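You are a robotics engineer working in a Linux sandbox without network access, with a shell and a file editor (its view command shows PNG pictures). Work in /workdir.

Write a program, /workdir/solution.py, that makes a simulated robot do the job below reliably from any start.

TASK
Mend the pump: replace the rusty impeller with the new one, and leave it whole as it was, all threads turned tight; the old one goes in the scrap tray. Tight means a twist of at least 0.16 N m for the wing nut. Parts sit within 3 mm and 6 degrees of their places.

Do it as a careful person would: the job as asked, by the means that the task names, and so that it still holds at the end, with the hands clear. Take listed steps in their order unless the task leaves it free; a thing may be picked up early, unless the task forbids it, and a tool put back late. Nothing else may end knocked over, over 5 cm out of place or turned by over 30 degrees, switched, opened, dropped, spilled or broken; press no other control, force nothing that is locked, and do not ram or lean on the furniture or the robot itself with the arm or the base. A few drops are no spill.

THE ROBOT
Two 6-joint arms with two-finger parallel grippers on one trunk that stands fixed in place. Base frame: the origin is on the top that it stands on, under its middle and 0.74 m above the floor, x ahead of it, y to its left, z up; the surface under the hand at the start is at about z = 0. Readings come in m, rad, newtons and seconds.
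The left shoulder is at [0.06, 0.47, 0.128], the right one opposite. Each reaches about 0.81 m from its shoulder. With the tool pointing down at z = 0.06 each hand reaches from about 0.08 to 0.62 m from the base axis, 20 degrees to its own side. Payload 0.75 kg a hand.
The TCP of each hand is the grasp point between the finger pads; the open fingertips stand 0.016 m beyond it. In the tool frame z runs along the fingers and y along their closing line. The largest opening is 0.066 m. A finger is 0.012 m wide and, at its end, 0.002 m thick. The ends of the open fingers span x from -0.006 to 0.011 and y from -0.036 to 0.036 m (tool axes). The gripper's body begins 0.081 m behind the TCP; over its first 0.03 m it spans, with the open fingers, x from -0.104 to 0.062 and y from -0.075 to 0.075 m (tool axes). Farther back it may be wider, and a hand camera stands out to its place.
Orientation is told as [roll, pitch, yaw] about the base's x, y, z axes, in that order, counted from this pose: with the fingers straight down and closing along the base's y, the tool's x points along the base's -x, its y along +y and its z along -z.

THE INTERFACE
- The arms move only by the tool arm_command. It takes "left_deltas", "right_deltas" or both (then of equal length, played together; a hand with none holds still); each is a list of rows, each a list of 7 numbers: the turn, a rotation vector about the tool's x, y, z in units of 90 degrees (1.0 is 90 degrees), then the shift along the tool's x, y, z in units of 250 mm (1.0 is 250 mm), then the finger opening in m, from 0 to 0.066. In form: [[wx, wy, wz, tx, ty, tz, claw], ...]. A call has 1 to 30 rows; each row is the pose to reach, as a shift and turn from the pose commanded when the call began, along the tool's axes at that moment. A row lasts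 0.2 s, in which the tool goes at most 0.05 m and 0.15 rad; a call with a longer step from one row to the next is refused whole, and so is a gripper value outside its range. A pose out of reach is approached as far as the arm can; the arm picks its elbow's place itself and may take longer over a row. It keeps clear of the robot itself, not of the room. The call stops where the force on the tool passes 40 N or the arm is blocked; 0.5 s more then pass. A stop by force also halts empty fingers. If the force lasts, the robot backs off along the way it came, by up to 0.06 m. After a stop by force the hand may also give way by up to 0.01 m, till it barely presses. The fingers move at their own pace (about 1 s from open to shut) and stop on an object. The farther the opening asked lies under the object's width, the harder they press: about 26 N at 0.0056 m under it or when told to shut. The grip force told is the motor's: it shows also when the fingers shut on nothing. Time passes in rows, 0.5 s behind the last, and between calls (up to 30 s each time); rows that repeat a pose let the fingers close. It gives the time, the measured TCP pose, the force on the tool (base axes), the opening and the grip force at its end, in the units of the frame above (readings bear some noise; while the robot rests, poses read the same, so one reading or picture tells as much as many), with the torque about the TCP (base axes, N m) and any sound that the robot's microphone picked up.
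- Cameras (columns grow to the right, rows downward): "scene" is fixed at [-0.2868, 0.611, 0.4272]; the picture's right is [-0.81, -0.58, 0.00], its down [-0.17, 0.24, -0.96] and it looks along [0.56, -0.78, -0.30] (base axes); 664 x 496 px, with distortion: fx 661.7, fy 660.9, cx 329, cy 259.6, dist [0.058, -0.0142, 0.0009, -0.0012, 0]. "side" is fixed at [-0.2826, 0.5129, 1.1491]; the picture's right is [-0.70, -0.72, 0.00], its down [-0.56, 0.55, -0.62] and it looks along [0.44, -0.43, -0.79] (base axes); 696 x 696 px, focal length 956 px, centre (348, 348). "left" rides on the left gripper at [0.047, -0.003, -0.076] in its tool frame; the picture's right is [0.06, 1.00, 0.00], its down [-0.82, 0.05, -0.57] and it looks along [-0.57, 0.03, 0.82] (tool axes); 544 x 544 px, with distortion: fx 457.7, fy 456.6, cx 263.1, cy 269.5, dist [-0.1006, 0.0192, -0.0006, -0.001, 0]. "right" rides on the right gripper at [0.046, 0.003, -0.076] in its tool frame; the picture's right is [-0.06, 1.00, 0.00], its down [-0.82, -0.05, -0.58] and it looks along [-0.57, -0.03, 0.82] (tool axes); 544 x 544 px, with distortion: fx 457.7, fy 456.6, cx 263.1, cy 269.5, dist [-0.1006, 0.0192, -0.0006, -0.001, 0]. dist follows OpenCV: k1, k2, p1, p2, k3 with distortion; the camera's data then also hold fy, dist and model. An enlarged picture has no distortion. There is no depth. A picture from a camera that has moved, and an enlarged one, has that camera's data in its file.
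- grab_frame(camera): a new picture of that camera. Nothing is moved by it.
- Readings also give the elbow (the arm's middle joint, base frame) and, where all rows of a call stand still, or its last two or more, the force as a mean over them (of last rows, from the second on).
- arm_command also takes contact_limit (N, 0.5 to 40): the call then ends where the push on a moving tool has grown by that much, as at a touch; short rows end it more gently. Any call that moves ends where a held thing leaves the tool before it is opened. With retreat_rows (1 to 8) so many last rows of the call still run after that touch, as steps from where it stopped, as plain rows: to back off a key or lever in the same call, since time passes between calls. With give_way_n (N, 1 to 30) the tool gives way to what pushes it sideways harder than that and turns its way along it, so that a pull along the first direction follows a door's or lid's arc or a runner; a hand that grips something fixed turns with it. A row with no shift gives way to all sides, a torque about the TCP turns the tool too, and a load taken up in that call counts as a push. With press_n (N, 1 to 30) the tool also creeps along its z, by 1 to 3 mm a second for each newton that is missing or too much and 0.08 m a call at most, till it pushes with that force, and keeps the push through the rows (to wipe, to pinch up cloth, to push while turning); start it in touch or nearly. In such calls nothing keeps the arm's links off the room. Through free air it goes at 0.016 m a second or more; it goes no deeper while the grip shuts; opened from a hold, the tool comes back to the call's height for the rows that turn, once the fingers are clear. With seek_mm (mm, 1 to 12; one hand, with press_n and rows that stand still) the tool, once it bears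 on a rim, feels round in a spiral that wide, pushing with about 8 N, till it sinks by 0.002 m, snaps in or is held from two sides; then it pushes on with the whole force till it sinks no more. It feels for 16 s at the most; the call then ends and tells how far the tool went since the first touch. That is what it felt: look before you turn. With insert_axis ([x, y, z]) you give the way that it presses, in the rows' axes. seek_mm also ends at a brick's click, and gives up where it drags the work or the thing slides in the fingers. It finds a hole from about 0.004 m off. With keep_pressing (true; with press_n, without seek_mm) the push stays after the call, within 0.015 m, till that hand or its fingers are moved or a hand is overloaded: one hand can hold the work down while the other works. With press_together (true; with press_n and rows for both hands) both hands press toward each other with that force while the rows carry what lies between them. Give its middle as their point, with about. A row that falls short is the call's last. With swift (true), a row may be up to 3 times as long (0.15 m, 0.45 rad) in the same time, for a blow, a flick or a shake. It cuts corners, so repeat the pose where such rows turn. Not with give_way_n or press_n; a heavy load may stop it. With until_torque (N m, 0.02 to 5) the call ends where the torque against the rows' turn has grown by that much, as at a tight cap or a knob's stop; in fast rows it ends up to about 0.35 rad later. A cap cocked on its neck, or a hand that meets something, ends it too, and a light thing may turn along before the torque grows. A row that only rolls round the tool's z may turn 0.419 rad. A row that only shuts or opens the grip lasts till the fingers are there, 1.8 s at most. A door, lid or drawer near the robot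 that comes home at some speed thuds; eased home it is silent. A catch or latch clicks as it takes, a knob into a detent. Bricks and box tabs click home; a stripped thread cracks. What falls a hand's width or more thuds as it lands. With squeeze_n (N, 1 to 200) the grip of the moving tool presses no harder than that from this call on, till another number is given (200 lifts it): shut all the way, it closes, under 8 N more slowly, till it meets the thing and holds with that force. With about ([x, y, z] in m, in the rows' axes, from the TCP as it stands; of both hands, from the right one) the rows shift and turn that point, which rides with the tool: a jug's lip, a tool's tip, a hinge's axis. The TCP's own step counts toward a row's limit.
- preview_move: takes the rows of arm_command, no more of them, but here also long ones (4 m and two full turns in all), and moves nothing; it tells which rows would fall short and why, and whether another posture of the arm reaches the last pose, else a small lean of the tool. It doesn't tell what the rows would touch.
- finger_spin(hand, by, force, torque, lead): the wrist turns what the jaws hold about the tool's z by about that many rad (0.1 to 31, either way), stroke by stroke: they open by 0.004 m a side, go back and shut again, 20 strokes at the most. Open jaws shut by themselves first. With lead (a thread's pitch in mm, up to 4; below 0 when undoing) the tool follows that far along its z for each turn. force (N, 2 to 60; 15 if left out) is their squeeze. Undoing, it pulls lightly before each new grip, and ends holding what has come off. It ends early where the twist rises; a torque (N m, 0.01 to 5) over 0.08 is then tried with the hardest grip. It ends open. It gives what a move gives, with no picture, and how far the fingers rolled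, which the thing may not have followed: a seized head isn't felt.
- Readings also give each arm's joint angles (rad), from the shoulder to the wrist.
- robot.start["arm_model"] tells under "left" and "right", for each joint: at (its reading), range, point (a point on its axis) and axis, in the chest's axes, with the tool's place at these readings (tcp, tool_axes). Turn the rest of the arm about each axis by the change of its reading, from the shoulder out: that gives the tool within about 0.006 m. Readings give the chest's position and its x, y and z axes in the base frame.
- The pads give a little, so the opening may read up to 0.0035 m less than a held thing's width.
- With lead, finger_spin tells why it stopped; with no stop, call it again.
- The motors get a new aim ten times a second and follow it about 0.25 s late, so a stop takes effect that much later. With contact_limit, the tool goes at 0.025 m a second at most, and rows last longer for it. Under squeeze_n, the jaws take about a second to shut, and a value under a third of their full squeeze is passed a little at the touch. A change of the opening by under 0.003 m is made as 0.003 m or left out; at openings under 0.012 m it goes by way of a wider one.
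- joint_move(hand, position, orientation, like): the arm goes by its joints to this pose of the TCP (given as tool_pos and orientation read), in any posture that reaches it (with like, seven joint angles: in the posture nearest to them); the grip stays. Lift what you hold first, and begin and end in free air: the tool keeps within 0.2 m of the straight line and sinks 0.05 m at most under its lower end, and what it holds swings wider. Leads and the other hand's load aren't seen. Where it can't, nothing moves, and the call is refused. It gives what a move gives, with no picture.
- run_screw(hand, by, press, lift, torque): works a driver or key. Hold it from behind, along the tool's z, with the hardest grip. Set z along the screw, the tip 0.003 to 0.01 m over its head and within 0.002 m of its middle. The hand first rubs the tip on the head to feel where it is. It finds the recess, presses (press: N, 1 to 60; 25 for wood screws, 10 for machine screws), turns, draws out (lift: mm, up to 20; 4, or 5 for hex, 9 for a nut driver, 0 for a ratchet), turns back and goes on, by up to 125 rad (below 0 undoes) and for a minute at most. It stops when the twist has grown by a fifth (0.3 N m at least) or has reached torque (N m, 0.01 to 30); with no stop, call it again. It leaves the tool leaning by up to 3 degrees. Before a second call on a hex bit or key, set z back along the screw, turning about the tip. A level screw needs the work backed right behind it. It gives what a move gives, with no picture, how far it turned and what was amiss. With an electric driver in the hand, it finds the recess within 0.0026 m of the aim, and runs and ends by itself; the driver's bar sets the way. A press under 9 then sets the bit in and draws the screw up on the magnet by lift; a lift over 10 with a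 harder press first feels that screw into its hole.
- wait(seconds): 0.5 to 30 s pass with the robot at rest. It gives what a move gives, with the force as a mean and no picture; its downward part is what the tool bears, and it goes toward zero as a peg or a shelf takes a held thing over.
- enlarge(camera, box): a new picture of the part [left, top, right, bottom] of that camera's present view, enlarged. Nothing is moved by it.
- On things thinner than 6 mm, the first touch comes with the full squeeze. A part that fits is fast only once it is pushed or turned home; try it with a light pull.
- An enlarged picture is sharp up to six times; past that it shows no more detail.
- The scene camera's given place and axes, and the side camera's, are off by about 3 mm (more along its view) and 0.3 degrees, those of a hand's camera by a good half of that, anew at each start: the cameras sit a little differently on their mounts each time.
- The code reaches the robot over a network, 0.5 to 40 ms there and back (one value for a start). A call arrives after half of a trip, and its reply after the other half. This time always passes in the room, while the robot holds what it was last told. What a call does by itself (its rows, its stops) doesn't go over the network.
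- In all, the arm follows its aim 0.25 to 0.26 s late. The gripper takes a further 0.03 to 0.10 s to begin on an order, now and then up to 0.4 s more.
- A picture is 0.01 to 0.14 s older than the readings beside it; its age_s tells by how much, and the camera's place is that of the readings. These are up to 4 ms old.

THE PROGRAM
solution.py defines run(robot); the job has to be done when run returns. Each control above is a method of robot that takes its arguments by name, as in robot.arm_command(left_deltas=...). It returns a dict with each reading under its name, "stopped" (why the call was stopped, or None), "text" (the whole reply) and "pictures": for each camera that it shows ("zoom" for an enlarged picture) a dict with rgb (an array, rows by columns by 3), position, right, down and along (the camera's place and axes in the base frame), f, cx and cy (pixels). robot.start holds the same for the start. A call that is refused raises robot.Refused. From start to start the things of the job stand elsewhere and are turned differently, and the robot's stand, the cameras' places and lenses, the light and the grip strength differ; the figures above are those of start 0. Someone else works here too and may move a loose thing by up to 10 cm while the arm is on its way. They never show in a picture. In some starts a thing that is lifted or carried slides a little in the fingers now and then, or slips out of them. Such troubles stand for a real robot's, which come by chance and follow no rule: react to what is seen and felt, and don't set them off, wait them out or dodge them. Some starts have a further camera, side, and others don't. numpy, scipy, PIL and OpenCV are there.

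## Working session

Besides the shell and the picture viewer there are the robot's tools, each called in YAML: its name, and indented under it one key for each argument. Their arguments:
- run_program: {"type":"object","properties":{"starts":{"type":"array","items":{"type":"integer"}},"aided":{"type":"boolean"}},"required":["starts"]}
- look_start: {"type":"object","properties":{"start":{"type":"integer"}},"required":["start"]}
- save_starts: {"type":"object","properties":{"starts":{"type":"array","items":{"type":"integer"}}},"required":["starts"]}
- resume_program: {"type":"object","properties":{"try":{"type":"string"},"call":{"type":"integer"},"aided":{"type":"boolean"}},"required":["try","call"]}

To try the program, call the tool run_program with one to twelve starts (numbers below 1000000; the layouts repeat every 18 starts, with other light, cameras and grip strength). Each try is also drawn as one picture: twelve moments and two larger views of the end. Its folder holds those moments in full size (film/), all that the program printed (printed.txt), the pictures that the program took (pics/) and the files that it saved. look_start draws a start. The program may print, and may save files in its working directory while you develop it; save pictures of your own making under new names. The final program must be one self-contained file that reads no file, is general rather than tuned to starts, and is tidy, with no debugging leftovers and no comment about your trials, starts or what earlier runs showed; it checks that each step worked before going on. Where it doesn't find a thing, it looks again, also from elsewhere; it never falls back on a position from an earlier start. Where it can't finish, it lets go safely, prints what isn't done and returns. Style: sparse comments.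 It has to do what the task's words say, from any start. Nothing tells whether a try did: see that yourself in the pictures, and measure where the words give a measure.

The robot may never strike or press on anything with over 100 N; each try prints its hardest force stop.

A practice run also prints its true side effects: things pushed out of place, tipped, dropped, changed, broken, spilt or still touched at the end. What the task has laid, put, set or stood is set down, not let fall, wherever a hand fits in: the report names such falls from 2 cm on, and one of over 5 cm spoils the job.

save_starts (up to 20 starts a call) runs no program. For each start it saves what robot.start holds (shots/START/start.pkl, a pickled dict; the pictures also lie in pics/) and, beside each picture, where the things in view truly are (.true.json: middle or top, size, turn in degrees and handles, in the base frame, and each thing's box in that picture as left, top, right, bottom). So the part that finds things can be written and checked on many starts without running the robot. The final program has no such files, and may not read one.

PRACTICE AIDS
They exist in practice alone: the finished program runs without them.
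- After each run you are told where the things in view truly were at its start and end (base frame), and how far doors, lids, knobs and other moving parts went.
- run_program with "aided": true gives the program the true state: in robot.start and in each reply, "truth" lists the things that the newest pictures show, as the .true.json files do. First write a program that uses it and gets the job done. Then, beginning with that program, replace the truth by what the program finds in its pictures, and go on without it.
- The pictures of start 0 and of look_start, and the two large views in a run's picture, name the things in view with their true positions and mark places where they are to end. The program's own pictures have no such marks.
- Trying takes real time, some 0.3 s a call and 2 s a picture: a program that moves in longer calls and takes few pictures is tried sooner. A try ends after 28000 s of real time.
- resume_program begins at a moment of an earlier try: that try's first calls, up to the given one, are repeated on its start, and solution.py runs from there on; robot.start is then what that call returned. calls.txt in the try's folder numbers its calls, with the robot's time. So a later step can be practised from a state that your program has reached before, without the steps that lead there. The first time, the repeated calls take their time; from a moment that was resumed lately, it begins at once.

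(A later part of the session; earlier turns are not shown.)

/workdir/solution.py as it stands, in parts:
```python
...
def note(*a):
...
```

```bash
cd /workdir && cat src/h_job.py src/i_run.py dev/h.py dev/full.py dev/L.py dev/state.py dev/lg.py
```

```text
# ---------------------------------------------------------------- the job

class Job(Handling):
    PITCH = 1.25 * MM
    TIGHT = 0.5  # N m as read, which includes the wrist's own friction
    ON_VANES = 26.5 * MM

    def __init__(self, robot):
        super().__init__(robot)
        self.nuts = [Part(f"{side} wing nut", NUT, "grey", .018, .0157, .048) for side in ("left", "right")]
        self.cover = Part("cover", COVER, "grey", .029, .0291, .05)
        self.old = Part("rusty impeller", IMPELLER, "rust", .029, .0173, .034)
        self.new = Part("new impeller", IMPELLER, "brass", .029, .0175)
        self.parts = self.nuts + [self.cover, self.old, self.new, self.tray]

    def prepare(self):
        views = self.survey()
        for part, y, z in zip(self.parts, (STUD, -STUD, 0, 0), (.102, .102, .092, .08)):
            part.pose = part.seat = self.pump @ frame((0, y, z - MIDDLE))
            part.seated = True
        self.new.seat = self.old.seat
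        for part in (self.tray, self.new):
            part.pose = next((upright(place) for place in self.hints(views, part)), None)
        for arm in self.arms:
            self.calibrate(arm)

    @staticmethod
    def stretch(arm, M):
        return np.linalg.norm(arm.points[0, :2] - M[:2, 3])

    def fitter(self, part):
        """The arm whose shoulder is nearer to the part's seat."""
        return min(self.arms, key=lambda arm: self.stretch(arm, part.seat))

    def handy(self, part, arm):
        """This arm, unless the part's seat is a long stretch for it."""
        fitter = self.fitter(part)
        return arm if self.stretch(arm, part.seat) < max(self.stretch(fitter, part.seat), 0.52) + 0.02 else fitter

    def look_at_seat(self, arm, part, rise):
        """The part's pose on its seat, where it may stand up to rise higher or lower than thought."""
        for yaw in (-0.3, -1.2):
            view = self.watch(arm, part.pose[:3, 3] + [0, 0, 0.01], part.pose[2, 3] + 0.055 + 0.6 * part.radius, yaw * arm.sign, part)
            if part.model is not IMPELLER:
                del view.blockers[1:]
            prior = upright((*part.seat[:2, 3], part.pose[2, 3]))
            fit = locate(view, part.model, prior, (.001, .001, rise), [.0007, .0007, rise, .03, .03, 1], np.pi)
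            note("seat", part.name, fit, part.seat)
            if fit.score > 0.8 * part.model.plain:
                return fit.pose
        if part.pose[2, 3] > part.seat[2, 3] + 0.005:
            part.seated, part.fallen = False, True
        raise Trouble(f"the {part.name} does not show on its seat")

    # ------------------------------------------------------------ wing nuts

    def nut_pose(self, nut, yaw):
        return upright(nut.seat[:3, 3] + [0, 0, max(nut.turns, 0) * self.PITCH], yaw)

    def take_hold(self, arm, nut):
        yaw = arm.middle + wrap(heading(self.look_at_seat(arm, nut, 0.002)) - arm.middle, np.pi)
        nut.pose = self.nut_pose(nut, yaw)
        self.close_on(arm, nut, yaw)

    def stroke(self, arm, nut, way, **options):
        """Turn the nut to the end of the wrist's half turn; way is 1 to undo, -1 to tighten. False if a twist ends it."""
        start = arm.yaw()
        free = arm.roll(start - arm.middle - way * np.pi / 2, **options)
        nut.turns += (arm.yaw() - start) / (2 * np.pi)
        nut.pose = self.nut_pose(nut, arm.yaw())
        return free

    def regrip(self, arm, nut, way):
        yaw = arm.yaw() - way * np.pi
        self.let_go(arm, 0)
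        nut.pose = self.nut_pose(nut, yaw)
        arm.roll(way * np.pi)
        arm.settle(pointing_down(nut.pose[:3, 3] + [0, 0, nut.height], yaw), 0.8 * MM, 1 * MM, tries=3)
        self.shut(arm, nut)

    @staticmethod
    def is_caught(arm):
        """A light pull on the nut."""
        rise = arm.bear(11, rows=3)[2]
        note("pull", rise)
        if rise < 2.5 * MM:
            arm.bear()
        return rise < 2.5 * MM

    def undo(self, nut):
        arm = self.fitter(nut)
        self.take_hold(arm, nut)
        while nut.turns < 12:
            self.stroke(arm, nut, 1)
            if nut.turns > 4.4 and not self.is_caught(arm):
                nut.seated, nut.thread = False, nut.turns
                note("turns", nut.turns)
                arm.move(lift(arm.pose, 0.015), step=0.006)
                self.check_grip(arm)
                return
            self.regrip(arm, nut, 1)
        raise Trouble(f"the {nut.name} does not come off")

    def start_nut(self, nut):
        arm = self.bring(nut)
        seat = nut.seat @ upright((0, 0, 0), arm.middle + np.pi / 2 - heading(nut.seat @ inv(nut.grip)))
        goal = self.offer(arm, nut, COVERED_PUMP, seat, 0.0122)
        arm.sink(goal)
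        note("on stud", gap(arm.pose, goal))
        arm.bear(-5, over=goal)
        nut.seated, nut.turns = True, nut.thread
        self.stroke(arm, nut, -1)
        if not self.is_caught(arm):
            nut.seated = False
            raise Trouble(f"the {nut.name} does not catch")
        return arm

    def is_tight(self, arm):
        """Twist on, step by step. True once the nut stands a twist well over the one asked for."""
        for _ in range(9):
            arm.send([arm.command @ upright((0, 0, 0), 0.04)] * 3)
            twist = arm.read("torque")[2]
            note("twist", twist, heading(arm.pose) / DEG)
            if twist > self.TIGHT:
                return True
        return False

    def screw_on(self, nut):
        if nut.seated:
            arm = self.fitter(nut)
            self.take_hold(arm, nut)
        else:
            arm = self.start_nut(nut)
            self.regrip(arm, nut, -1)
        for _ in range(30):
            if self.stroke(arm, nut, -1, step=0.4 if nut.turns > 2.5 else 0.2, until_torque=0.25):
                self.regrip(arm, nut, -1)
            elif self.is_tight(arm):
                break
        else:
            raise Trouble(f"the {nut.name} does not get tight")
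        note("tight at", nut.turns)
        self.let_go(arm)
        if nut.turns > 1.8:
            self.undo(nut)
            raise Trouble(f"the {nut.name} jams before it is down")
        nut.turns, nut.pose = 0.0, upright(nut.seat[:3, 3], heading(nut.pose))

    # ------------------------------------------------------------ putting parts on

    def bring(self, part):
        """Get the part into a hand that works well at its seat."""
        holder = part.arm or self.pick_up(part, self.fitter(part))
        arm = self.handy(part, holder)
        self.fetch(part, arm)
        return arm

    @staticmethod
    def like_seat(part, yaw):
        """Of the seat's like turns, the one that brings the hand nearest to this heading."""
        turn = yaw - heading(part.seat @ inv(part.grip))
        return part.seat @ upright((0, 0, 0), turn - wrap(turn, part.model.period))

    def line_up(self, arm, part, pump, seat, height):
        """Hold the part this high over its seat, by eye. Gives the hand's pose with the part seated."""
        self.travel(arm, lift(seat @ inv(part.grip), height))
        for _ in range(3):
            view, shows = self.check_grip(arm)
            held = inv(part.grip)
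            note("held", held[:3, 3], lean(DOWN @ held[:3, :3]))
            if not shows or lean(DOWN @ held[:3, :3]) > 0.1 or np.linalg.norm(held[:2, 3]) > 0.0035 or held[2, 3] > part.height + 0.008:
                self.put_aside(arm)
                raise Trouble(f"the {part.name} sits badly in the fingers")
            fit = Fit(view, pump, self.pump, self.pump, [.001] * 3 + [.004] * 3)
            note("pump", "pump", fit, self.pump)
            goal = (fit.pose if fit.score > 0.25 else self.pump) @ inv(self.pump) @ seat @ held
            miss = gap(lift(goal, height), arm.pose)
            arm.settle(lift(goal, height), 0.5 * MM, tries=8)
            if np.abs(miss * [1, 1, 0.5, .03, .03, .03]).max() < 1.5 * MM:
                break
        return goal

    def offer(self, arm, part, pump, seat, tip):
        """Start the part on its studs or shaft, which it meets tip above its seat; feel round if it rests on them."""
        goal = self.line_up(arm, part, pump, seat, tip + 0.0035)
        for x, y in ((0, 0), (0, 0), (1, 0), (-1, 0), (0, 1), (0, -1)):
            aim = nudge(goal, np.array([1.2 * x, 1.2 * y, tip / MM - 4, 0, 0, 0]) * MM)
            for _ in range(2):
                arm.settle(aim, 0.5 * MM, 1.5 * MM, tries=3)
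                note("enter", part.name, gap(arm.pose, goal), arm.read("contact_force"))
                if arm.pose[2, 3] < goal[2, 3] + tip - 2 * MM and np.linalg.norm(gap(arm.pose, goal)[:2]) < 2.5 * MM:
                    return goal
        raise Trouble(f"the {part.name} does not go on")

    # ------------------------------------------------------------ cover

    def uncover(self, cover):
        arm = self.fitter(cover)
        self.close_on(arm, cover, self.best_yaw(arm, cover.seat[:3, 3] + [0, 0, cover.height], cover.opening))
        cover.seated = False
        arm.move(lift(arm.pose, 0.035), step=0.005)
        self.check_grip(arm)

    def fit_cover(self):
        cover = self.cover
        arm = self.bring(cover)
        awkward = abs(arm.yaw(cover.seat @ inv(cover.grip)) - arm.middle) > 2
        seat = self.like_seat(cover, -0.3 * arm.sign) if awkward else cover.seat
        goal = self.offer(arm, cover, OPEN_PUMP, seat, 0.0183)
        arm.move(lift(goal, 0.002), step=0.004)
        height = arm.sink(goal) - goal[2, 3]
        note("cover", height, gap(arm.pose, goal))
        if height > 1.8 * MM:
            raise Trouble("the cover does not go down on the housing")
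        self.let_go(arm)
        cover.pose, cover.seated = seat, True

    # ------------------------------------------------------------ impellers

    def impeller_height(self, arm, part):
        height = self.look_at_seat(arm, part, 0.008)[2, 3] - part.seat[2, 3]
        part.pose = lift(part.seat, height)
        return height

    def work_loose(self, arm, over, rise):
        """Rock the impeller from side to side under a light pull, which walks it up a tight shaft. True once it is off."""
        start, pull, shove = arm.pose[2, 3], 5.0, 8.0
        for side in (1, -1) * 14:
            gain = arm.exert(arm.level(over) @ frame(R=rot([0.065 * side, 0, 0])), shove * side * over[:3, 1] + [0, 0, pull])[2]
            pull = np.clip(pull + np.clip(0.5 - gain / MM, -1, 0.4), 2, 14)
            shove *= np.clip(24 / (np.linalg.norm(arm.read("contact_force")[:2]) + 1), 0.9, 1.03)
            if arm.pose[2, 3] - start > rise:
                break
        note("rocked", arm.pose[2, 3] - start, gap(arm.pose, over), pull, shove)
        for _ in range(8):
            if arm.pose[2, 3] > over[2, 3] + 0.024:
                return True
            if arm.bear(max(pull, 7) + 3, over=over)[2] < 1.5 * MM:
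                break
        return False

    def extract(self, old):
        arm = self.handy(old, self.arm_for(self.tray.pose[:3, 3]))
        away = old.seat[:2, 3] - arm.points[0, :2]
        over = pointing_down(old.seat[:3, 3] + [0, 0, old.height], np.arctan2(away[1], away[0]) + arm.sign * np.pi / 2)
        height = self.impeller_height(arm, old)
        self.travel(arm, lift(over, height + 0.03))
        arm.grip(0.026)
        arm.settle(lift(over, height + 0.03), 1 * MM, 3 * MM, tries=4)
        arm.move(lift(over, height + 0.002), step=0.008)
        for _ in range(20):
            height = arm.sink(over) - old.seat[2, 3] - self.ON_VANES
            note("impeller at", height)
            old.pose = lift(old.seat, height)
            self.shut(arm, old)
            if self.work_loose(arm, over, 5.5 * MM if height < 9 * MM else 9 * MM):
                old.seated = False
                old.grip[2, 3] += 2 * MM
                arm.move(lift(over, 0.035), step=0.006)
                self.check_grip(arm)
                return
            arm.bear(over=over)
            old.arm = arm.held = None
            arm.grip(0.026)
        raise Trouble("the rusty impeller does not come off")

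    def scrap(self):
        old, tray = self.old, self.tray
        if old.seated:
            self.extract(old)
        for _ in range(5):
            if old.arm is None:
                self.find(old, self.find(tray))
                if self.in_tray(old.pose[:3, 3]):
                    return
            arm = self.arm_for(tray.pose[:3, 3])
            self.fetch(old, arm)
            if self.find(tray, arm) is arm:
                pose, view = self.hover(arm, self.floor(old, tray.pose[:3, 3]), 0.035)
                fit = locate(view, TRAY, tray.pose, (.004, .004, 0), self.STANDING, 0.05)
                note("tray", tray.name, fit, tray.pose)
                if fit.score > TRAY.plain:
                    self.set_down(arm, pose)
        raise Trouble("the rusty impeller is not in the scrap tray")

    @staticmethod
    def push_on(arm, goal):
        """Push the impeller down its shaft, harder while it does not give, then with a wiggle. Gives the height it ends at."""
        push, stalls, lowest, forces = 8.0, 0, arm.pose[2, 3] - goal[2, 3], []
        for side in (1, -1) * 30:
            entering = lowest > 13.5 * MM
            wiggle = np.array([0, 0, 0.03 * stalls] if entering else [0.015 * min(stalls, 4), 0, 0]) * side
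            arm.exert(arm.level(goal) @ frame(R=rot(wiggle)), (0, 0, -push))
            forces.append(arm.read("contact_force")[2])
            off = gap(arm.pose, goal)
            if np.linalg.norm(off[:2]) > 3.5 * MM:
                return np.inf
            if arm.stopped:
                push, stalls = push - 5, stalls + 1
            elif off[2] < lowest - 0.3 * MM:
                lowest, stalls = off[2], stalls * (not entering) // 2
            elif max(forces[-2:]) < (17 if entering else 28) and push < 36:
                push += 3
            else:
                stalls += 1
            if stalls > (0 if lowest < 1.2 * MM else 7):
                break
        note("pushed", off, push, forces[-1], stalls)
        return lowest

    def fit_impeller(self):
        new, arm = self.new, self.fitter(self.new)
        if not new.seated:
            arm = self.bring(new)
            goal = self.offer(arm, new, OPEN_PUMP, self.like_seat(new, -0.3 * arm.sign), 0.0186)
            if self.push_on(arm, goal) > 11 * MM:
                raise Trouble("the new impeller does not go down the shaft")
            new.seated = True
            self.let_go(arm)
        for _ in range(3):
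            if self.impeller_height(arm, new) < 1.4 * MM:
                return
            self.close_on(arm, new, -0.3 * arm.sign)
            self.push_on(arm, new.seat @ inv(new.grip))
            self.let_go(arm)
        raise Trouble("the new impeller does not go home")

    # ------------------------------------------------------------ the order of things

    def take_off(self, part, unseat):
        if part.seated:
            unseat(part)
        if part.arm or part.fallen:
            self.put_aside(part.arm or self.pick_up(part))

    def clear_hands(self):
        for arm in self.arms:
            if arm.held:
                self.put_aside(arm)
            self.park(arm)

    def steps(self):
        return [("find the pump", self.prepare),
                *[(f"find the {part.name}", self.find, part) for part in (self.new, self.tray)],
                *[(f"take off the {nut.name}", self.take_off, nut, self.undo) for nut in self.nuts],
                ("take off the cover", self.take_off, self.cover, self.uncover),
                ("put the rusty impeller in the scrap tray", self.scrap),
                ("fit the new impeller", self.fit_impeller),
                ("fit the cover", self.fit_cover),
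                *[(f"screw on the {nut.name}", self.screw_on, nut) for nut in self.nuts],
                *[(f"check that the {nut.name} is tight", self.screw_on, nut) for nut in self.nuts],
                ("check the scrap tray", self.scrap)]

    def attempt(self, name, step, *arguments, tries=7):
        for k in range(tries):
            try:
                if k:
                    self.recover()
                step(*arguments)
                return True
            except (Trouble, self.link.robot.Refused) as trouble:
                print(f"While trying to {name}: {trouble}")
        return False


def run(robot):
    job = Job(robot)
    steps = job.steps()
    while steps and job.attempt(*steps[0]):
        steps.pop(0)
    if steps:
        job.attempt("let go", job.recover, tries=2)
    if not job.attempt("clear the hands", job.clear_hands, tries=3):
        steps.append(("clear the hands",))
    print("Not done: " + "; ".join(step[0] for step in steps) if steps else "The pump is mended.")


import pickle,time,base64,zlib,builtins
np.set_printoptions(linewidth=200,suppress=True,precision=2)
NOTES=[]; LOUD=False; LOG=[]; PICS=[]; STATES={}; DEV=dict(calls=0,truth={},job=None)
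def print(*a):
    NOTES.append(' '.join(map(str,a))); builtins.print(*a)
def mm(d): return (np.array(d)*[1e3,1e3,1e3,57.3,57.3,57.3][:len(d)]).round(1)
def _things(r):
    t=r.get('truth'); return (t['things'] if isinstance(t,dict) else t) or []
def truepose(name,near=None):
    j=DEV['job']; key={'cover':'pump cover'}.get(name,'wing nut' if 'nut' in name else name); c=[x for x in DEV['truth'] if x['name']==key and 'centre' in x]
    if not c: return None
    off=DEV.get('off',np.zeros(3))
    x=min(c,key=lambda x:np.linalg.norm(np.array(x['centre'])+off-near[:3,3]))
    return upright(np.array(x['centre'])+off-[0,0,{'wing nut':.0111,'pump cover':.017}.get(key,.014)],(x['yaw']+(0 if 'tray' in key else 90))*DEG),x['tilt']
def note(*a):
    out=[]
    for i,x in enumerate(a):
        if isinstance(x,Fit):
            out.append('score %.2f share %.2f %s'%(x.score,x.share,mm(gap(x.pose,a[i+1]))))
            t=truepose(a[1],x.pose) if DEV['truth'] else None
            if PICS: PICS[-1].setdefault('fits',[]).append((a[0],a[1],x.pose,a[i+1],x.score))
            if t: d=mm(gap(x.pose,t[0])); d[5]=wrap(d[5],60 if 'imp' in a[1] else 180); out.append('| true %s tilt %s'%(d,t[1]))
            break
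        out.append(str(mm(x)) if isinstance(x,np.ndarray) else '%.4f'%x if isinstance(x,float) else str(x))
    NOTES.append(' '.join(['[%d]'%DEV['calls']]+out)); LOUD and builtins.print(NOTES[-1])
_do=Link.do
def do(self,control,**k):
    r=_do(self,control,**k); DEV['calls']+=1
    j=DEV['job']; e={x:y for x,y in r.items() if x not in('pictures','truth')}; e['n']=DEV['calls']; e['k']=k; e['control']=control
    if j: e['pose']={a.side:a.pose for a in j.arms if a.side+'_deltas' in k}
    LOG.append(e)
    DEV['stops']=DEV.get('stops',0)+bool(r['stopped'])
    if r['stopped']: (note if 'torque grew' in r['stopped'] or DEV['stops']>9 else print)('[%d] STOP'%DEV['calls'],r['stopped'][:70])
    for l in r['text'].split('\n'):
        if 'heard' in l.lower(): print('[%d]'%DEV['calls'],l)
    return r
Link.do=do
def picture(self,camera):
    r=self.robot.grab_frame(camera=camera); DEV['calls']+=1; DEV['truth']=_things(r); p=r['pictures'][camera]
    q=dict(p); q['rgb']=None; q['jpg']=cv2.imencode('.png',p['rgb'])[1]
    PICS.append(dict(n=DEV['calls'],h=camera,pic=q,truth=DEV['truth'])); return p
Link.picture=picture
_look=Arm.look
def look(self):
    v=_look(self); PICS[-1].update(cam=v.pose,tool=self.pose,w=self.read('width'),held=self.held and (self.held.name,self.held.grip)); return v
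Arm.look=look
def show(a,tag=''):
    r=a.link.now; P=a.pose
    print('[%d]'%DEV['calls'],tag,(P[:3,3]*1e3).round(1),'yaw %.1f'%(heading(P)*57.3),'F',a.read('contact_force'),'T',a.read('torque'),'w',a.read('width'),a.read('grip_force'))
MODELS=dict(NUT=NUT,COVER=COVER,IMPELLER=IMPELLER,TRAY=TRAY)
import io
class _P(pickle.Pickler):
    def persistent_id(s,o):
        if isinstance(o,Link): return 'link'
        if isinstance(o,Model): return [k for k,v in globals().items() if v is o and k.isupper()][0]
        if isinstance(o,type) and o.__name__ in('Arm','Part'): return o.__name__
def checkpoint(job,name):
    b=io.BytesIO(); _P(b).dump((job.__dict__,DEV.get('off'))); STATES[name]=(DEV['calls'],b.getvalue()); note('==== %s, t=%.0f'%(name,job.link.now['time_s']))
def restore(robot,blob,calls):
    job=Job.__new__(Job); link=Link(robot); DEV['calls']=calls; link.do('wait',seconds=0.5)
    class U(pickle.Unpickler):
        def persistent_load(s,i): return link if i=='link' else globals()[i]
    d,DEV['off']=U(io.BytesIO(zlib.decompress(base64.b64decode(blob)))).load(); job.__dict__.update(d); DEV['job']=job; return job
def offset(job,robot):
    c=[x for x in _things(robot.start) if x['name']=='pump cover']
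    if c: DEV['off']=(job.pump[:3,3]-c[0]['centre'])*[1,1,0]; note('offset',mm(DEV['off']),heading(job.pump)*57.3)
def dump(): open('notes.txt','w').write('\n'.join(NOTES)+'\n'); pickle.dump((PICS,dict(log=LOG,states=STATES,off=DEV.get('off'),pump=DEV['job'].pump)),open('pics.pkl','wb'))
def guarded(f):
    def run(robot):
        try: f(robot)
        except Exception:
            import traceback; print(traceback.format_exc())
        dump()
    return run
_recover=Job.recover
def recover(self):
    checkpoint(self,'t%d'%DEV['calls'])
    if any(p.fallen for p in self.parts):
        for p in self.parts:
            if p.fallen: print('fell',p.name,'at',mm(p.pose[:3,3]),'pump',mm(self.pump[:3,3]))
    _recover(self)
Job.recover=recover
def go(job,first=0):
    for i,s in enumerate(job.steps()):
        if i<first: continue
        if not job.attempt(*s,tries=4): print('FAILED',s[0]); return
        if i==0: offset(job,job.link.robot)
        checkpoint(job,'s%d'%i)
    job.clear_hands(); print('done',DEV['calls'],job.link.now['time_s'])
@guarded
def run(robot):
    job=DEV['job']=Job(robot); go(job)
import pickle,glob,time,json,sys,os
for _f in sorted(glob.glob('/workdir/src/[a-h]_*.py'))+['/workdir/dev/geo.py']: exec(open(_f).read())
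np.set_printoptions(linewidth=200,suppress=True,precision=3)
def mm(d): return (np.array(d)*[1e3,1e3,1e3,57.3,57.3,57.3][:len(d)]).round(2)
def tool(r,h): return frame(r[h+'_tool_pos'],Rotation.from_euler('xyz',r[h+'_orientation']).as_matrix()@DOWN)
def overlay(view,items,s=2,box=None,gamma=1.0):
    im=cv2.resize(view.rgb[:,:,::-1],None,fx=s,fy=s,interpolation=cv2.INTER_CUBIC); im=(255*(im/255.)**gamma).astype('u1')
    for k,(m,p) in enumerate(items):
        b=view.blockers; view.blockers=[x for x in b if x[0] is not m]
        idx,w=view.outline(m,p); view.blockers=b
        for (u,v),ww in zip(view.project(carry(p,m.points[idx])),w):
            cv2.circle(im,(int(((u+.5)*s-.5)*16),int(((v+.5)*s-.5)*16)),14,[(0,0,255),(255,0,255),(0,255,0),(255,255,0)][k%4] if ww==1 else (255,80,0),-1,cv2.LINE_AA,4)
    return im if box is None else im[box[1]*s:box[3]*s,box[0]*s:box[2]*s]
def around(view,P,half):
    u,v=view.project(np.array(P)); h=half*view.scale(np.array(P)); return [int(max(u-h,0)),int(max(v-h,0)),int(max(u+h,2*h)),int(max(v+h,2*h))]
def sheet(ims,cols,f='v/a.png',size=None):
    if size: ims=[cv2.resize(i,(size,int(size*i.shape[0]/i.shape[1])),interpolation=cv2.INTER_AREA) for i in ims]
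    H=max(i.shape[0] for i in ims); W=max(i.shape[1] for i in ims)
    ims=[cv2.copyMakeBorder(i,0,H-i.shape[0],0,W-i.shape[1],0) for i in ims]
    while len(ims)%cols: ims.append(ims[0]*0)
    cv2.imwrite('/workdir/'+f,np.vstack([np.hstack(ims[i:i+cols]) for i in range(0,len(ims),cols)]))
def things(t): return t['things'] if isinstance(t,dict) else t
def load(run): return pickle.load(open(glob.glob('/workdir/runs/%s*/pics.pkl'%run)[0],'rb'))
def pic(l):
    p=dict(l['pic'])
    if p['rgb'] is None: p['rgb']=cv2.imdecode(p['jpg'],1)
    return p
def viewof(l):
    if 'cam' not in l: return View(pic(l))
    v=View(pic(l),l['cam']); v.blockers=[(finger_model(l['w']),l['tool'])]; return v
def rectify(v,M,half,res=0.0001,grid=0.005,gamma=0.7):
    us=np.arange(-half,half,res); uu,vv=np.meshgrid(us,-us); uv=v.project(carry(M,np.stack([uu,vv,0*uu],-1))).astype('f4')
    im=cv2.remap(v.rgb[:,:,::-1].copy(),uv[...,0],uv[...,1],cv2.INTER_CUBIC); im=(255*(im/255.)**gamma).astype('u1')
    n=int(half/grid)
    for a in range(-n,n+1):
        for b in range(-n,n+1): cv2.drawMarker(im,(int(round((a*grid+half)/res)),int(round((half-b*grid)/res))),(0,0,255) if a and b else (255,0,0),cv2.MARKER_CROSS,5)
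    return im
def note(*a): pass
import io
def jobof(k,name):
    class FL: pass
    class U(pickle.Unpickler):
        def persistent_load(s,i): return FL() if i=='link' else globals()[i]
        def find_class(s,m,n): return globals()[n] if n in('Arm','Part') else super().find_class(m,n)
    job=Job.__new__(Job); job.__dict__.update(U(io.BytesIO(k['states'][name][1])).load()[0]); return job
KEYS={'wing nut':(NUT,'grey',.0111),'pump cover':(COVER,'grey',.017),'new impeller':(IMPELLER,'brass',.014),'rusty impeller':(IMPELLER,'rust',.014),'scrap tray':(TRAY,'red',.014)}
def truths(l,k):
    return [(x['name'],upright(np.array(x['centre'])+k['off']-[0,0,KEYS[x['name']][2]],(x['yaw']+(0 if 'tray' in x['name'] else 90))*DEG)) for x in l['truth'] if x['name'] in KEYS and 'centre' in x]
import sys,pickle,glob,base64,zlib
run,name=sys.argv[1:3]
L,k=pickle.load(open(glob.glob('/workdir/runs/%s*/pics.pkl'%run)[0],'rb'))
print({a:b[0] for a,b in k['states'].items()})
n,b=k['states'][name]
open('/workdir/dev/st.py','w').write('\nBLOB,CALLS="%s",%d\n'%(base64.b64encode(zlib.compress(b)).decode(),n)); print('resume at',n)
import pickle,numpy as np,sys,glob
np.set_printoptions(linewidth=200,suppress=True,precision=1)
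L,k=pickle.load(open(glob.glob('/workdir/runs/%s*/pics.pkl'%sys.argv[1])[0],'rb')); a,b=map(int,sys.argv[2:4])
std=('stopped','text','time_s','chest position','chest axes','n','k','control','pose','stops so far')
for e in k['log']:
    if a<=e['n']<=b:
        for s in ('left','right'):
            if s+'_deltas' in e['k']:
                r=np.array(e['k'][s+'_deltas'][-1]); P=e['pose'][s]
                extra={x:y for x,y in e.items() if x not in std and not x.startswith(('left_','right_','left joints allow','right joints allow'))}
                print(e['n'],s[0],len(e['k'][s+'_deltas']),'d',r[3:6]*250,r[:3]*90,'at',P[:3,3]*1e3,'yaw %.1f'%np.degrees(np.arctan2(-P[0,1],P[1,1])),'F',e[s+'_contact_force'],'Tz',e[s+'_torque'][2],'w %.1f'%(e[s+'_width']*1e3),str(extra)[:200] if extra else '')
        if e['control']!='arm_command': print(e['n'],e['control'])
```

```bash
cd /workdir && cat > final.sh <<'EOF'
#!/bin/bash
cd /workdir; cat src/[a-i]_*.py | grep -v '^\s*note(' > solution.py; python3 -m py_compile solution.py; wc -l solution.py; grep -n 'note' solution.py
EOF
chmod +x final.sh; ./final.sh; ls runs | tail -12; for r in runs/036*; do echo "== $r"; grep -E 'tight at|SLID|pushed|While|fell|tray |held' $r/notes.txt | cut -c1-170 | head -30; done | head -150
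```

```text
1429 solution.py
035_start8
035_start9
036_start10
036_start11
036_start15
036_start17
036_start18
036_start19
036_start20
036_start21
036_start22
036_start23
== runs/036_start10
[36] inspect scrap tray score 0.54 share 0.99 [  1.6  11.3   0.5   0.1  -0.  -75.3] | true [-1.7  1.4  0.5  0.  -0.1 -0.3] tilt 0
[406] STOP stopped in row 8 (left hand): the held thing left the tool; the comman
While trying to put the rusty impeller in the scrap tray: the rusty impeller slipped out of the fingers
fell rusty impeller at [278.  180.4 129.8] pump [261.3  43.9 100. ]
[411] inspect scrap tray score 0.47 share 1.00 [  0.3  -0.9   0.6  -0.    0.1 -75.2] | true [-1.5  0.6  0.6 -0.   0.1 -0.2] tilt 0
[430] STOP stopped in row 3 (left hand): the held thing left the tool; the comman
While trying to put the rusty impeller in the scrap tray: the rusty impeller slipped out of the fingers
fell rusty impeller at [167.3  53.9  21.9] pump [261.3  43.9 100. ]
[435] inspect scrap tray score 0.47 share 1.00 [  0.1   0.    0.4  -0.    0.1 -75.3] | true [-1.4  0.6  0.4  0.   0.1 -0.3] tilt 0
[453] inspect scrap tray score 0.51 share 0.47 [ -0.2   0.2   0.6  -0.    0.  -75.3] | true [-1.6  0.8  0.6  0.   0.  -0.3] tilt 0
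[455] tray scrap tray score 0.48 share 0.41 [-0.2  0.6 -0.2  0.   0.   0.1] | true [-1.8  1.3  0.5  0.   0.  -0.2] tilt 0
[463] inspect scrap tray score 0.53 share 0.92 [  0.    0.4   0.1  -0.    0.  -75.2] | true [-1.5  1.2  0.1 -0.   0.  -0.2] tilt 0
[484] held [ 0.   0.8 27.9] 0.0145
[493] held [-0.   0.9 28.1] 0.0149
[517] pushed [-0.5 -0.3 -1.8  0.6 -1.3 -0.9] 29.0000 30.7000 1
[537] held [ 0.6 -0.3 29.4] 0.0014
[544] held [ 0.6 -0.3 29.4] 0.0027
[571] held [ 0.3 -0.1 17.9] 0.0064
[580] held [ 0.3 -0.1 17.9] 0.0058
[586] held [ 0.4 -0.1 17.8] 0.0062
[676] tight at 0.0031
[696] held [ 0.7  0.  16.8] 0.0044
[699] held [ 0.7  0.  16.9] 0.0066
[801] tight at 0.3035
[823] tight at -0.1093
[854] tight at -0.1152
[861] inspect scrap tray score 0.58 share 1.08 [ -0.3   0.5   0.4   0.1   0.  -75.3] | true [-1.8  1.6  0.4  0.  -0.  -0.3] tilt 0
== runs/036_start11
[36] inspect scrap tray score 0.49 share 1.00 [ 3.3  4.7  0.1  0.1  0.  60.1] | true [-0.9  0.1  0.1 -0.1  0.1  0.1] tilt 0
[358] inspect scrap tray score 0.46 share 0.47 [-0.3  0.2 -0.4  0.   0.  60.3] | true [-1.2  0.3 -0.4 -0.  -0.   0.2] tilt 0
[360] tray scrap tray score 0.39 share 0.40 [ 0.1  0.2  0.3  0.   0.  -0.1] | true [-1.1  0.5 -0.1 -0.   0.   0.2] tilt 0
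[368] inspect scrap tray score 0.48 share 1.00 [ 0.4  0.2  0.   0.   0.1 60.2] | true [-0.8  0.5  0.  -0.1 -0.   0.2] tilt 0
[387] grip SLID 0.18 new impeller score 0.37 share 0.80 [-0.2 -0.1 -7.7 -0.2  0.1  2. ] | true [-0.7 -0.4  1.5 -0.3 -0.1  1.3] tilt 0
[387] held [-0.3  0.  36.8] 0.0031
[396] held [-0.5  0.2 37. ] 0.0037
While trying to fit the new impeller: the new impeller sits badly in the fingers
[419] held [-0.4  0.2 27.7] 0.0072
[421] held [-0.4  0.3 27.6] 0.0106
[443] pushed [ 0.3 -0.7 -0.9  0.8  2.1 -1.4] 29.0000 29.8000 1
[465] held [ 0.1 -0.  28.8] 0.0011
[471] held [ 0.1 -0.  28.8] 0.0013
[500] held [-0.7 -0.2 17.9] 0.0065
[503] held [-0.7 -0.2 17.9] 0.0077
[602] tight at 0.0256
[623] held [-1.2 -0.1 19.4] 0.0082
[726] tight at 0.2917
[749] tight at -0.0730
[780] tight at -0.0768
[787] inspect scrap tray score 0.47 share 1.00 [ 0.  -0.  -0.   0.   0.1 60.2] | true [-0.8  0.5 -0.  -0.1 -0.   0.2] tilt 0
== runs/036_start15
[36] inspect scrap tray score 0.50 share 0.90 [ 5.8 -9.4 -0.   0.1  0.  41.9] | true [-0.4 -0.1 -0.   0.1 -0.1 -0.1] tilt 0
[352] STOP stopped in row 2 (left hand): the held thing left the tool; the comman
While trying to put the rusty impeller in the scrap tray: the rusty impeller slipped out of the fingers
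[430] inspect scrap tray score 0.51 share 0.54 [ 0.1  0.  -0.2  0.   0.  41.9] | true [-0.3 -0.  -0.2  0.  -0.  -0.1] tilt 0
[432] tray scrap tray score 0.39 share 0.51 [ 0.  -0.3  0.5  0.   0.  -0.1] | true [-0.3 -0.3  0.3  0.  -0.  -0.1] tilt 0
[440] inspect scrap tray score 0.51 share 0.94 [-0.1  0.2  0.2  0.1  0.  41.9] | true [-0.4  0.2  0.2  0.  -0.1 -0.1] tilt 0
[463] held [ 2.1  0.6 32.3] 0.0125
[472] held [ 2.1  0.8 32.1] 0.0099
[531] pushed [ 0.  -0.3 -0.3 -0.4 -0.1  0.4] 26.0000 28.0000 1
[557] held [ 1.1  0.3 30.6] 0.0088
[566] held [ 1.1  0.3 30.6] 0.0086
[603] held [-0.5  0.  18.2] 0.0044
[612] held [-0.5  0.  18.2] 0.0039
[712] tight at 0.0241
[738] held [ 1.5 -0.1 20.1] 0.0039
[747] held [ 1.5 -0.1 20.2] 0.0044
[871] tight at 0.2786
[898] tight at -0.1098
[920] tight at -0.0736
[927] inspect scrap tray score 0.50 share 0.93 [-0.1 -0.2  0.1  0.   0.  41.9] | true [-0.5  0.   0.1  0.  -0.1 -0.1] tilt 0
== runs/036_start17
[36] inspect scrap tray score 0.46 share 0.94 [  1.9   9.2   0.6  -0.    0.  -75.7] | true [-3.2 -0.3  0.6 -0.   0.   0.3] tilt 0
[376] inspect scrap tray score 0.49 share 0.53 [ -0.1  -0.1   0.5  -0.    0.  -75.8] | true [-3.2 -0.5  0.5 -0.   0.   0.2] tilt 0
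[378] tray scrap tray score 0.41 share 0.47 [-0.2  0.3 -0.1  0.  -0.   0. ] | true [-3.5 -0.1  0.4  0.  -0.   0.2] tilt 0
[386] inspect scrap tray score 0.48 share 1.00 [ -0.2   1.2   0.5   0.1   0.  -75.8] | true [-3.5  0.7  0.5  0.1 -0.   0.2] tilt 0
[407] held [ 1.   0.4 29.3] 0.0095
[416] held [ 1.1  0.4 29.1] 0.0130
[421] held [ 1.1  0.3 29.1] 0.0140
[452] pushed [ 0.  -0.4 -2.3 -0.1  0.7 -0.3] 29.0000 30.5000 1
[471] held [-0.1  0.  28.4] 0.0049
[503] held [ 0.1  0.  19.5] 0.0060
[508] held [ 0.1  0.  19.4] 0.0056
[608] tight at -0.0406
[632] held [-0.5 -0.2 20.3] 0.0042
[641] held [-0.5 -0.2 20.4] 0.0069
[756] tight at 0.2930
[774] tight at -0.0737
[798] tight at -0.0733
[805] inspect scrap tray score 0.49 share 1.00 [  0.   -0.4   0.4   0.1   0.  -75.8] | true [-3.4  0.4  0.4  0.1 -0.   0.2] tilt 0
== runs/036_start18
[36] inspect scrap tray score 0.51 share 1.00 [-9.5  1.4  0.6  0.   0.  -1.4] | true [-1.  -0.7  0.6  0.  -0.  -0.4] tilt 0
[423] inspect scrap tray score 0.47 share 0.43 [-0.   0.5 -0.3  0.   0.  -1.5] | true [-1.  -0.2 -0.3  0.1 -0.  -0.5] tilt 0
[425] tray scrap tray score 0.40 share 0.39 [-2.4  0.2  0.3 -0.   0.   0. ] | true [-3.4  0.  -0.   0.   0.  -0.5] tilt 0
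[433] inspect scrap tray score 0.51 share 0.95 [ 0.2  0.7  0.2  0.1  0.  -1.6] | true [-0.9  1.5  0.2  0.  -0.1 -0.5] tilt 0
[450] held [ 0.4  0.  28.1] 0.0098
[456] held [ 0.5 -0.  27.9] 0.0081
[473] pushed [-0.4 -0.2 -0.8  0.6  0.6 -0.2] 32.0000 32.2000 1
[492] held [-0.8 -0.7 26.8] 0.0078
[501] held [-0.8 -0.7 26.9] 0.0083
[536] held [ 0.6 -0.1 17.6] 0.0072
[540] held [ 0.6 -0.1 17.6] 0.0075
[634] tight at 0.0218
[656] held [-1.1 -0.2 18.9] 0.0108
[665] held [-1.1 -0.2 18.8] 0.0124
[772] tight at 0.3013
[805] tight at -0.1407
[825] tight at -0.0744
[832] inspect scrap tray score 0.50 share 0.96 [-0.  -0.3  0.4  0.   0.  -1.5] | true [-0.9  1.2  0.4  0.  -0.1 -0.5] tilt 0
== runs/036_start19
[36] inspect scrap tray score 0.48 share 1.00 [ -2.   -4.7   0.8   0.    0.  -22.4] | true [-1.1  0.1  0.8  0.   0.  -0.4] tilt 0
[368] inspect scrap tray score 0.51 share 0.47 [ -0.    0.1   0.7   0.    0.  -22.3] | true [-1.1  0.2  0.7  0.   0.  -0.3] tilt 0
[370] tray scrap tray score 0.39 share 0.39 [-0.2  0.4 -0.2  0.   0.  -0. ] | true [-1.3  0.6  0.5  0.   0.  -0.4] tilt 0
[378] inspect scrap tray score 0.49 share 1.00 [ -0.3  -0.1   0.7   0.    0.1 -22.4] | true [-1.4  0.1  0.7  0.   0.  -0.4] tilt 0
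[395] held [ 0.8  0.3 29.3] 0.0114
[416] pushed [ 0.2 -0.2 -2.5 -0.1 -0.3  0.1] 26.0000 28.0000 1
[441] held [-0.2 -0.1 28.9] 0.0059
[471] held [ 0.1 -0.2 17.5] 0.0088
[582] tight at -0.0130
[600] held [ 0.1 -0.  18.1] 0.0022
[700] tight at 0.2908
[721] tight at -0.1003
[749] tight at -0.0764
[756] inspect scrap tray score 0.50 share 1.00 [  0.1   0.1   0.6   0.    0.  -22.3] | true [-1.3  0.1  0.6  0.   0.  -0.3] tilt 0
== runs/036_start20
[36] inspect scrap tray score 0.44 share 1.00 [ 2.1 -6.8  0.9 -0.   0.1 75.2] | true [-0.3 -1.2  0.9 -0.  -0.1  0.1] tilt 0
[416] inspect scrap tray score 0.51 share 0.44 [ 0.1  0.1  0.6  0.   0.  75.1] | true [-0.2 -1.1  0.6 -0.  -0.   0.1] tilt 0
[418] tray scrap tray score 0.38 share 0.35 [-1.9  0.5  0.2  0.   0.  -0. ] | true [-2.2 -0.6  0.8 -0.   0.   0.1] tilt 0
[426] inspect scrap tray score 0.48 share 0.92 [-0.   0.5  0.6 -0.   0.  75. ] | true [-0.2 -0.6  0.6 -0.  -0.1  0. ] tilt 0
[450] held [-0.   0.2 28.1] 0.0033
[459] held [-0.   0.2 28.1] 0.0040
[492] pushed [-0.1 -0.4 -1.1  0.   0.4 -0.3] 29.0000 30.9000 1
[514] held [ 0.3 -0.1 29.3] 0.0071
[544] held [-0.3 -0.1 17.4] 0.0067
[547] held [-0.4 -0.1 17.5] 0.0057
[642] tight at 0.0185
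[661] held [-0.3 -0.1 17.4] 0.0083
[667] held [-0.4 -0.1 17.5] 0.0115
[776] tight at 0.2798
[801] tight at -0.1003
[819] tight at -0.0736
[826] inspect scrap tray score 0.46 share 1.00 [ 0.2  0.6  0.5  0.  -0.  75.2] | true [-0.   0.   0.5 -0.   0.1  0.2] tilt 0
== runs/036_start21
[36] inspect scrap tray score 0.46 share 1.00 [ 0.4 -3.6  0.   0.   0.1 87.3] | true [-1.4  0.8  0.  -0.1 -0.1  0.3] tilt 0
[264] grip SLID 0.31 cover score 0.42 share 0.70 [ 0.6 -0.1 -4.7 -0.3  1.7  0.7] | true [-0.8 -0.1  0.2 -0.6  1.8 -0.3] tilt 2
[265] STOP stopped in row 5 (right hand): the held thing left the tool; the comma
While trying to take off the cover: the cover slipped out of the fingers
fell cover at [256.3 -45.4 136.9] pump [314.8  -4.5 100. ]
While trying to take off the cover: the cover was not found
fell cover at [256.3 -45.4 136.9] pump [314.8  -4.5 100. ]
```

run_program:
  starts: [24,25,26]

```text
start 24: the program ran to its end; ended at 1076 s after 895 calls; force stops 0; side effects: none; picture: runs/037_start24/film.png
truly, at the start (base frame, m): new impeller middle [0.426, -0.166, 0.014], turned 174.0 degrees; pump cover middle [0.26, 0.047, 0.109], turned -90.0 degrees; wing nut middle [0.26, 0.105, 0.113], turned -90.0 degrees; wing nut middle [0.26, -0.011, 0.113], turned -90.0 degrees; rusty impeller middle [0.26, 0.047, 0.094], turned -90.0 degrees; scrap top [0.261, 0.18, 0.004], turned 156.0 degrees; scrap tray middle [0.261, 0.18, 0.014], turned 156.0 degrees; pump leaflet middle [0.48, 0.173, 0.133], turned -81.0 degrees
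truly, at the end (base frame, m): new impeller middle [0.26, 0.047, 0.094], turned -151.0 degrees; pump cover middle [0.26, 0.047, 0.109], turned -90.0 degrees; wing nut middle [0.26, 0.105, 0.113], turned -71.0 degrees; wing nut middle [0.26, -0.011, 0.113], turned 33.0 degrees; rusty impeller middle [0.262, 0.178, 0.018], turned -114.0 degrees; scrap top [0.261, 0.18, 0.004], turned 156.0 degrees; scrap tray middle [0.261, 0.18, 0.014], turned 156.0 degrees; pump leaflet middle [0.48, 0.173, 0.133], turned -81.0 degrees
The pump is mended.

start 25: the program ran to its end; ended at 1066 s after 875 calls; force stops 0; side effects: none; picture: runs/037_start25/film.png
truly, at the start (base frame, m): new impeller middle [0.264, -0.212, 0.014], turned -18.0 degrees; pump cover middle [0.26, 0.047, 0.109], turned -90.0 degrees; wing nut middle [0.26, 0.105, 0.113], turned -90.0 degrees; wing nut middle [0.26, -0.011, 0.113], turned -90.0 degrees; rusty impeller middle [0.26, 0.047, 0.094], turned -90.0 degrees; scrap top [0.168, 0.194, 0.004], turned -55.0 degrees; scrap tray middle [0.168, 0.194, 0.014], turned -55.0 degrees; pump leaflet middle [0.565, 0.125, 0.133], turned -90.0 degrees
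truly, at the end (base frame, m): new impeller middle [0.26, 0.047, 0.094], turned -31.0 degrees; pump cover middle [0.26, 0.048, 0.109], turned -90.0 degrees; wing nut middle [0.26, 0.105, 0.113], turned -95.0 degrees; wing nut middle [0.26, -0.011, 0.113], turned 46.0 degrees; rusty impeller middle [0.17, 0.192, 0.018], turned -112.0 degrees; scrap top [0.168, 0.194, 0.004], turned -55.0 degrees; scrap tray middle [0.168, 0.194, 0.014], turned -55.0 degrees; pump leaflet middle [0.565, 0.125, 0.133], turned -90.0 degrees
While trying to take off the left wing nut: the left wing nut slipped out of the fingers
The pump is mended.

start 26: the program ran to its end; ended at 1209 s after 1042 calls; force stops 0; side effects: none; picture: runs/037_start26/film.png
truly, at the start (base frame, m): new impeller middle [0.298, -0.086, 0.014], turned 179.0 degrees; pump cover middle [0.31, 0.047, 0.109], turned -90.0 degrees; wing nut middle [0.31, 0.105, 0.113], turned -90.0 degrees; wing nut middle [0.31, -0.011, 0.113], turned -90.0 degrees; rusty impeller middle [0.31, 0.047, 0.094], turned -90.0 degrees; scrap top [0.406, 0.245, 0.004], turned -117.0 degrees; scrap tray middle [0.406, 0.245, 0.014], turned -117.0 degrees; pump leaflet middle [0.602, 0.105, 0.133], turned -89.0 degrees
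truly, at the end (base frame, m): new impeller middle [0.31, 0.047, 0.094], turned 150.0 degrees; pump cover middle [0.31, 0.047, 0.109], turned -90.0 degrees; wing nut middle [0.31, 0.105, 0.113], turned -87.0 degrees; wing nut middle [0.31, -0.011, 0.113], turned 47.0 degrees; rusty impeller middle [0.408, 0.244, 0.018], turned -146.0 degrees; scrap top [0.406, 0.245, 0.004], turned -117.0 degrees; scrap tray middle [0.406, 0.245, 0.014], turned -117.0 degrees
The pump is mended.
```

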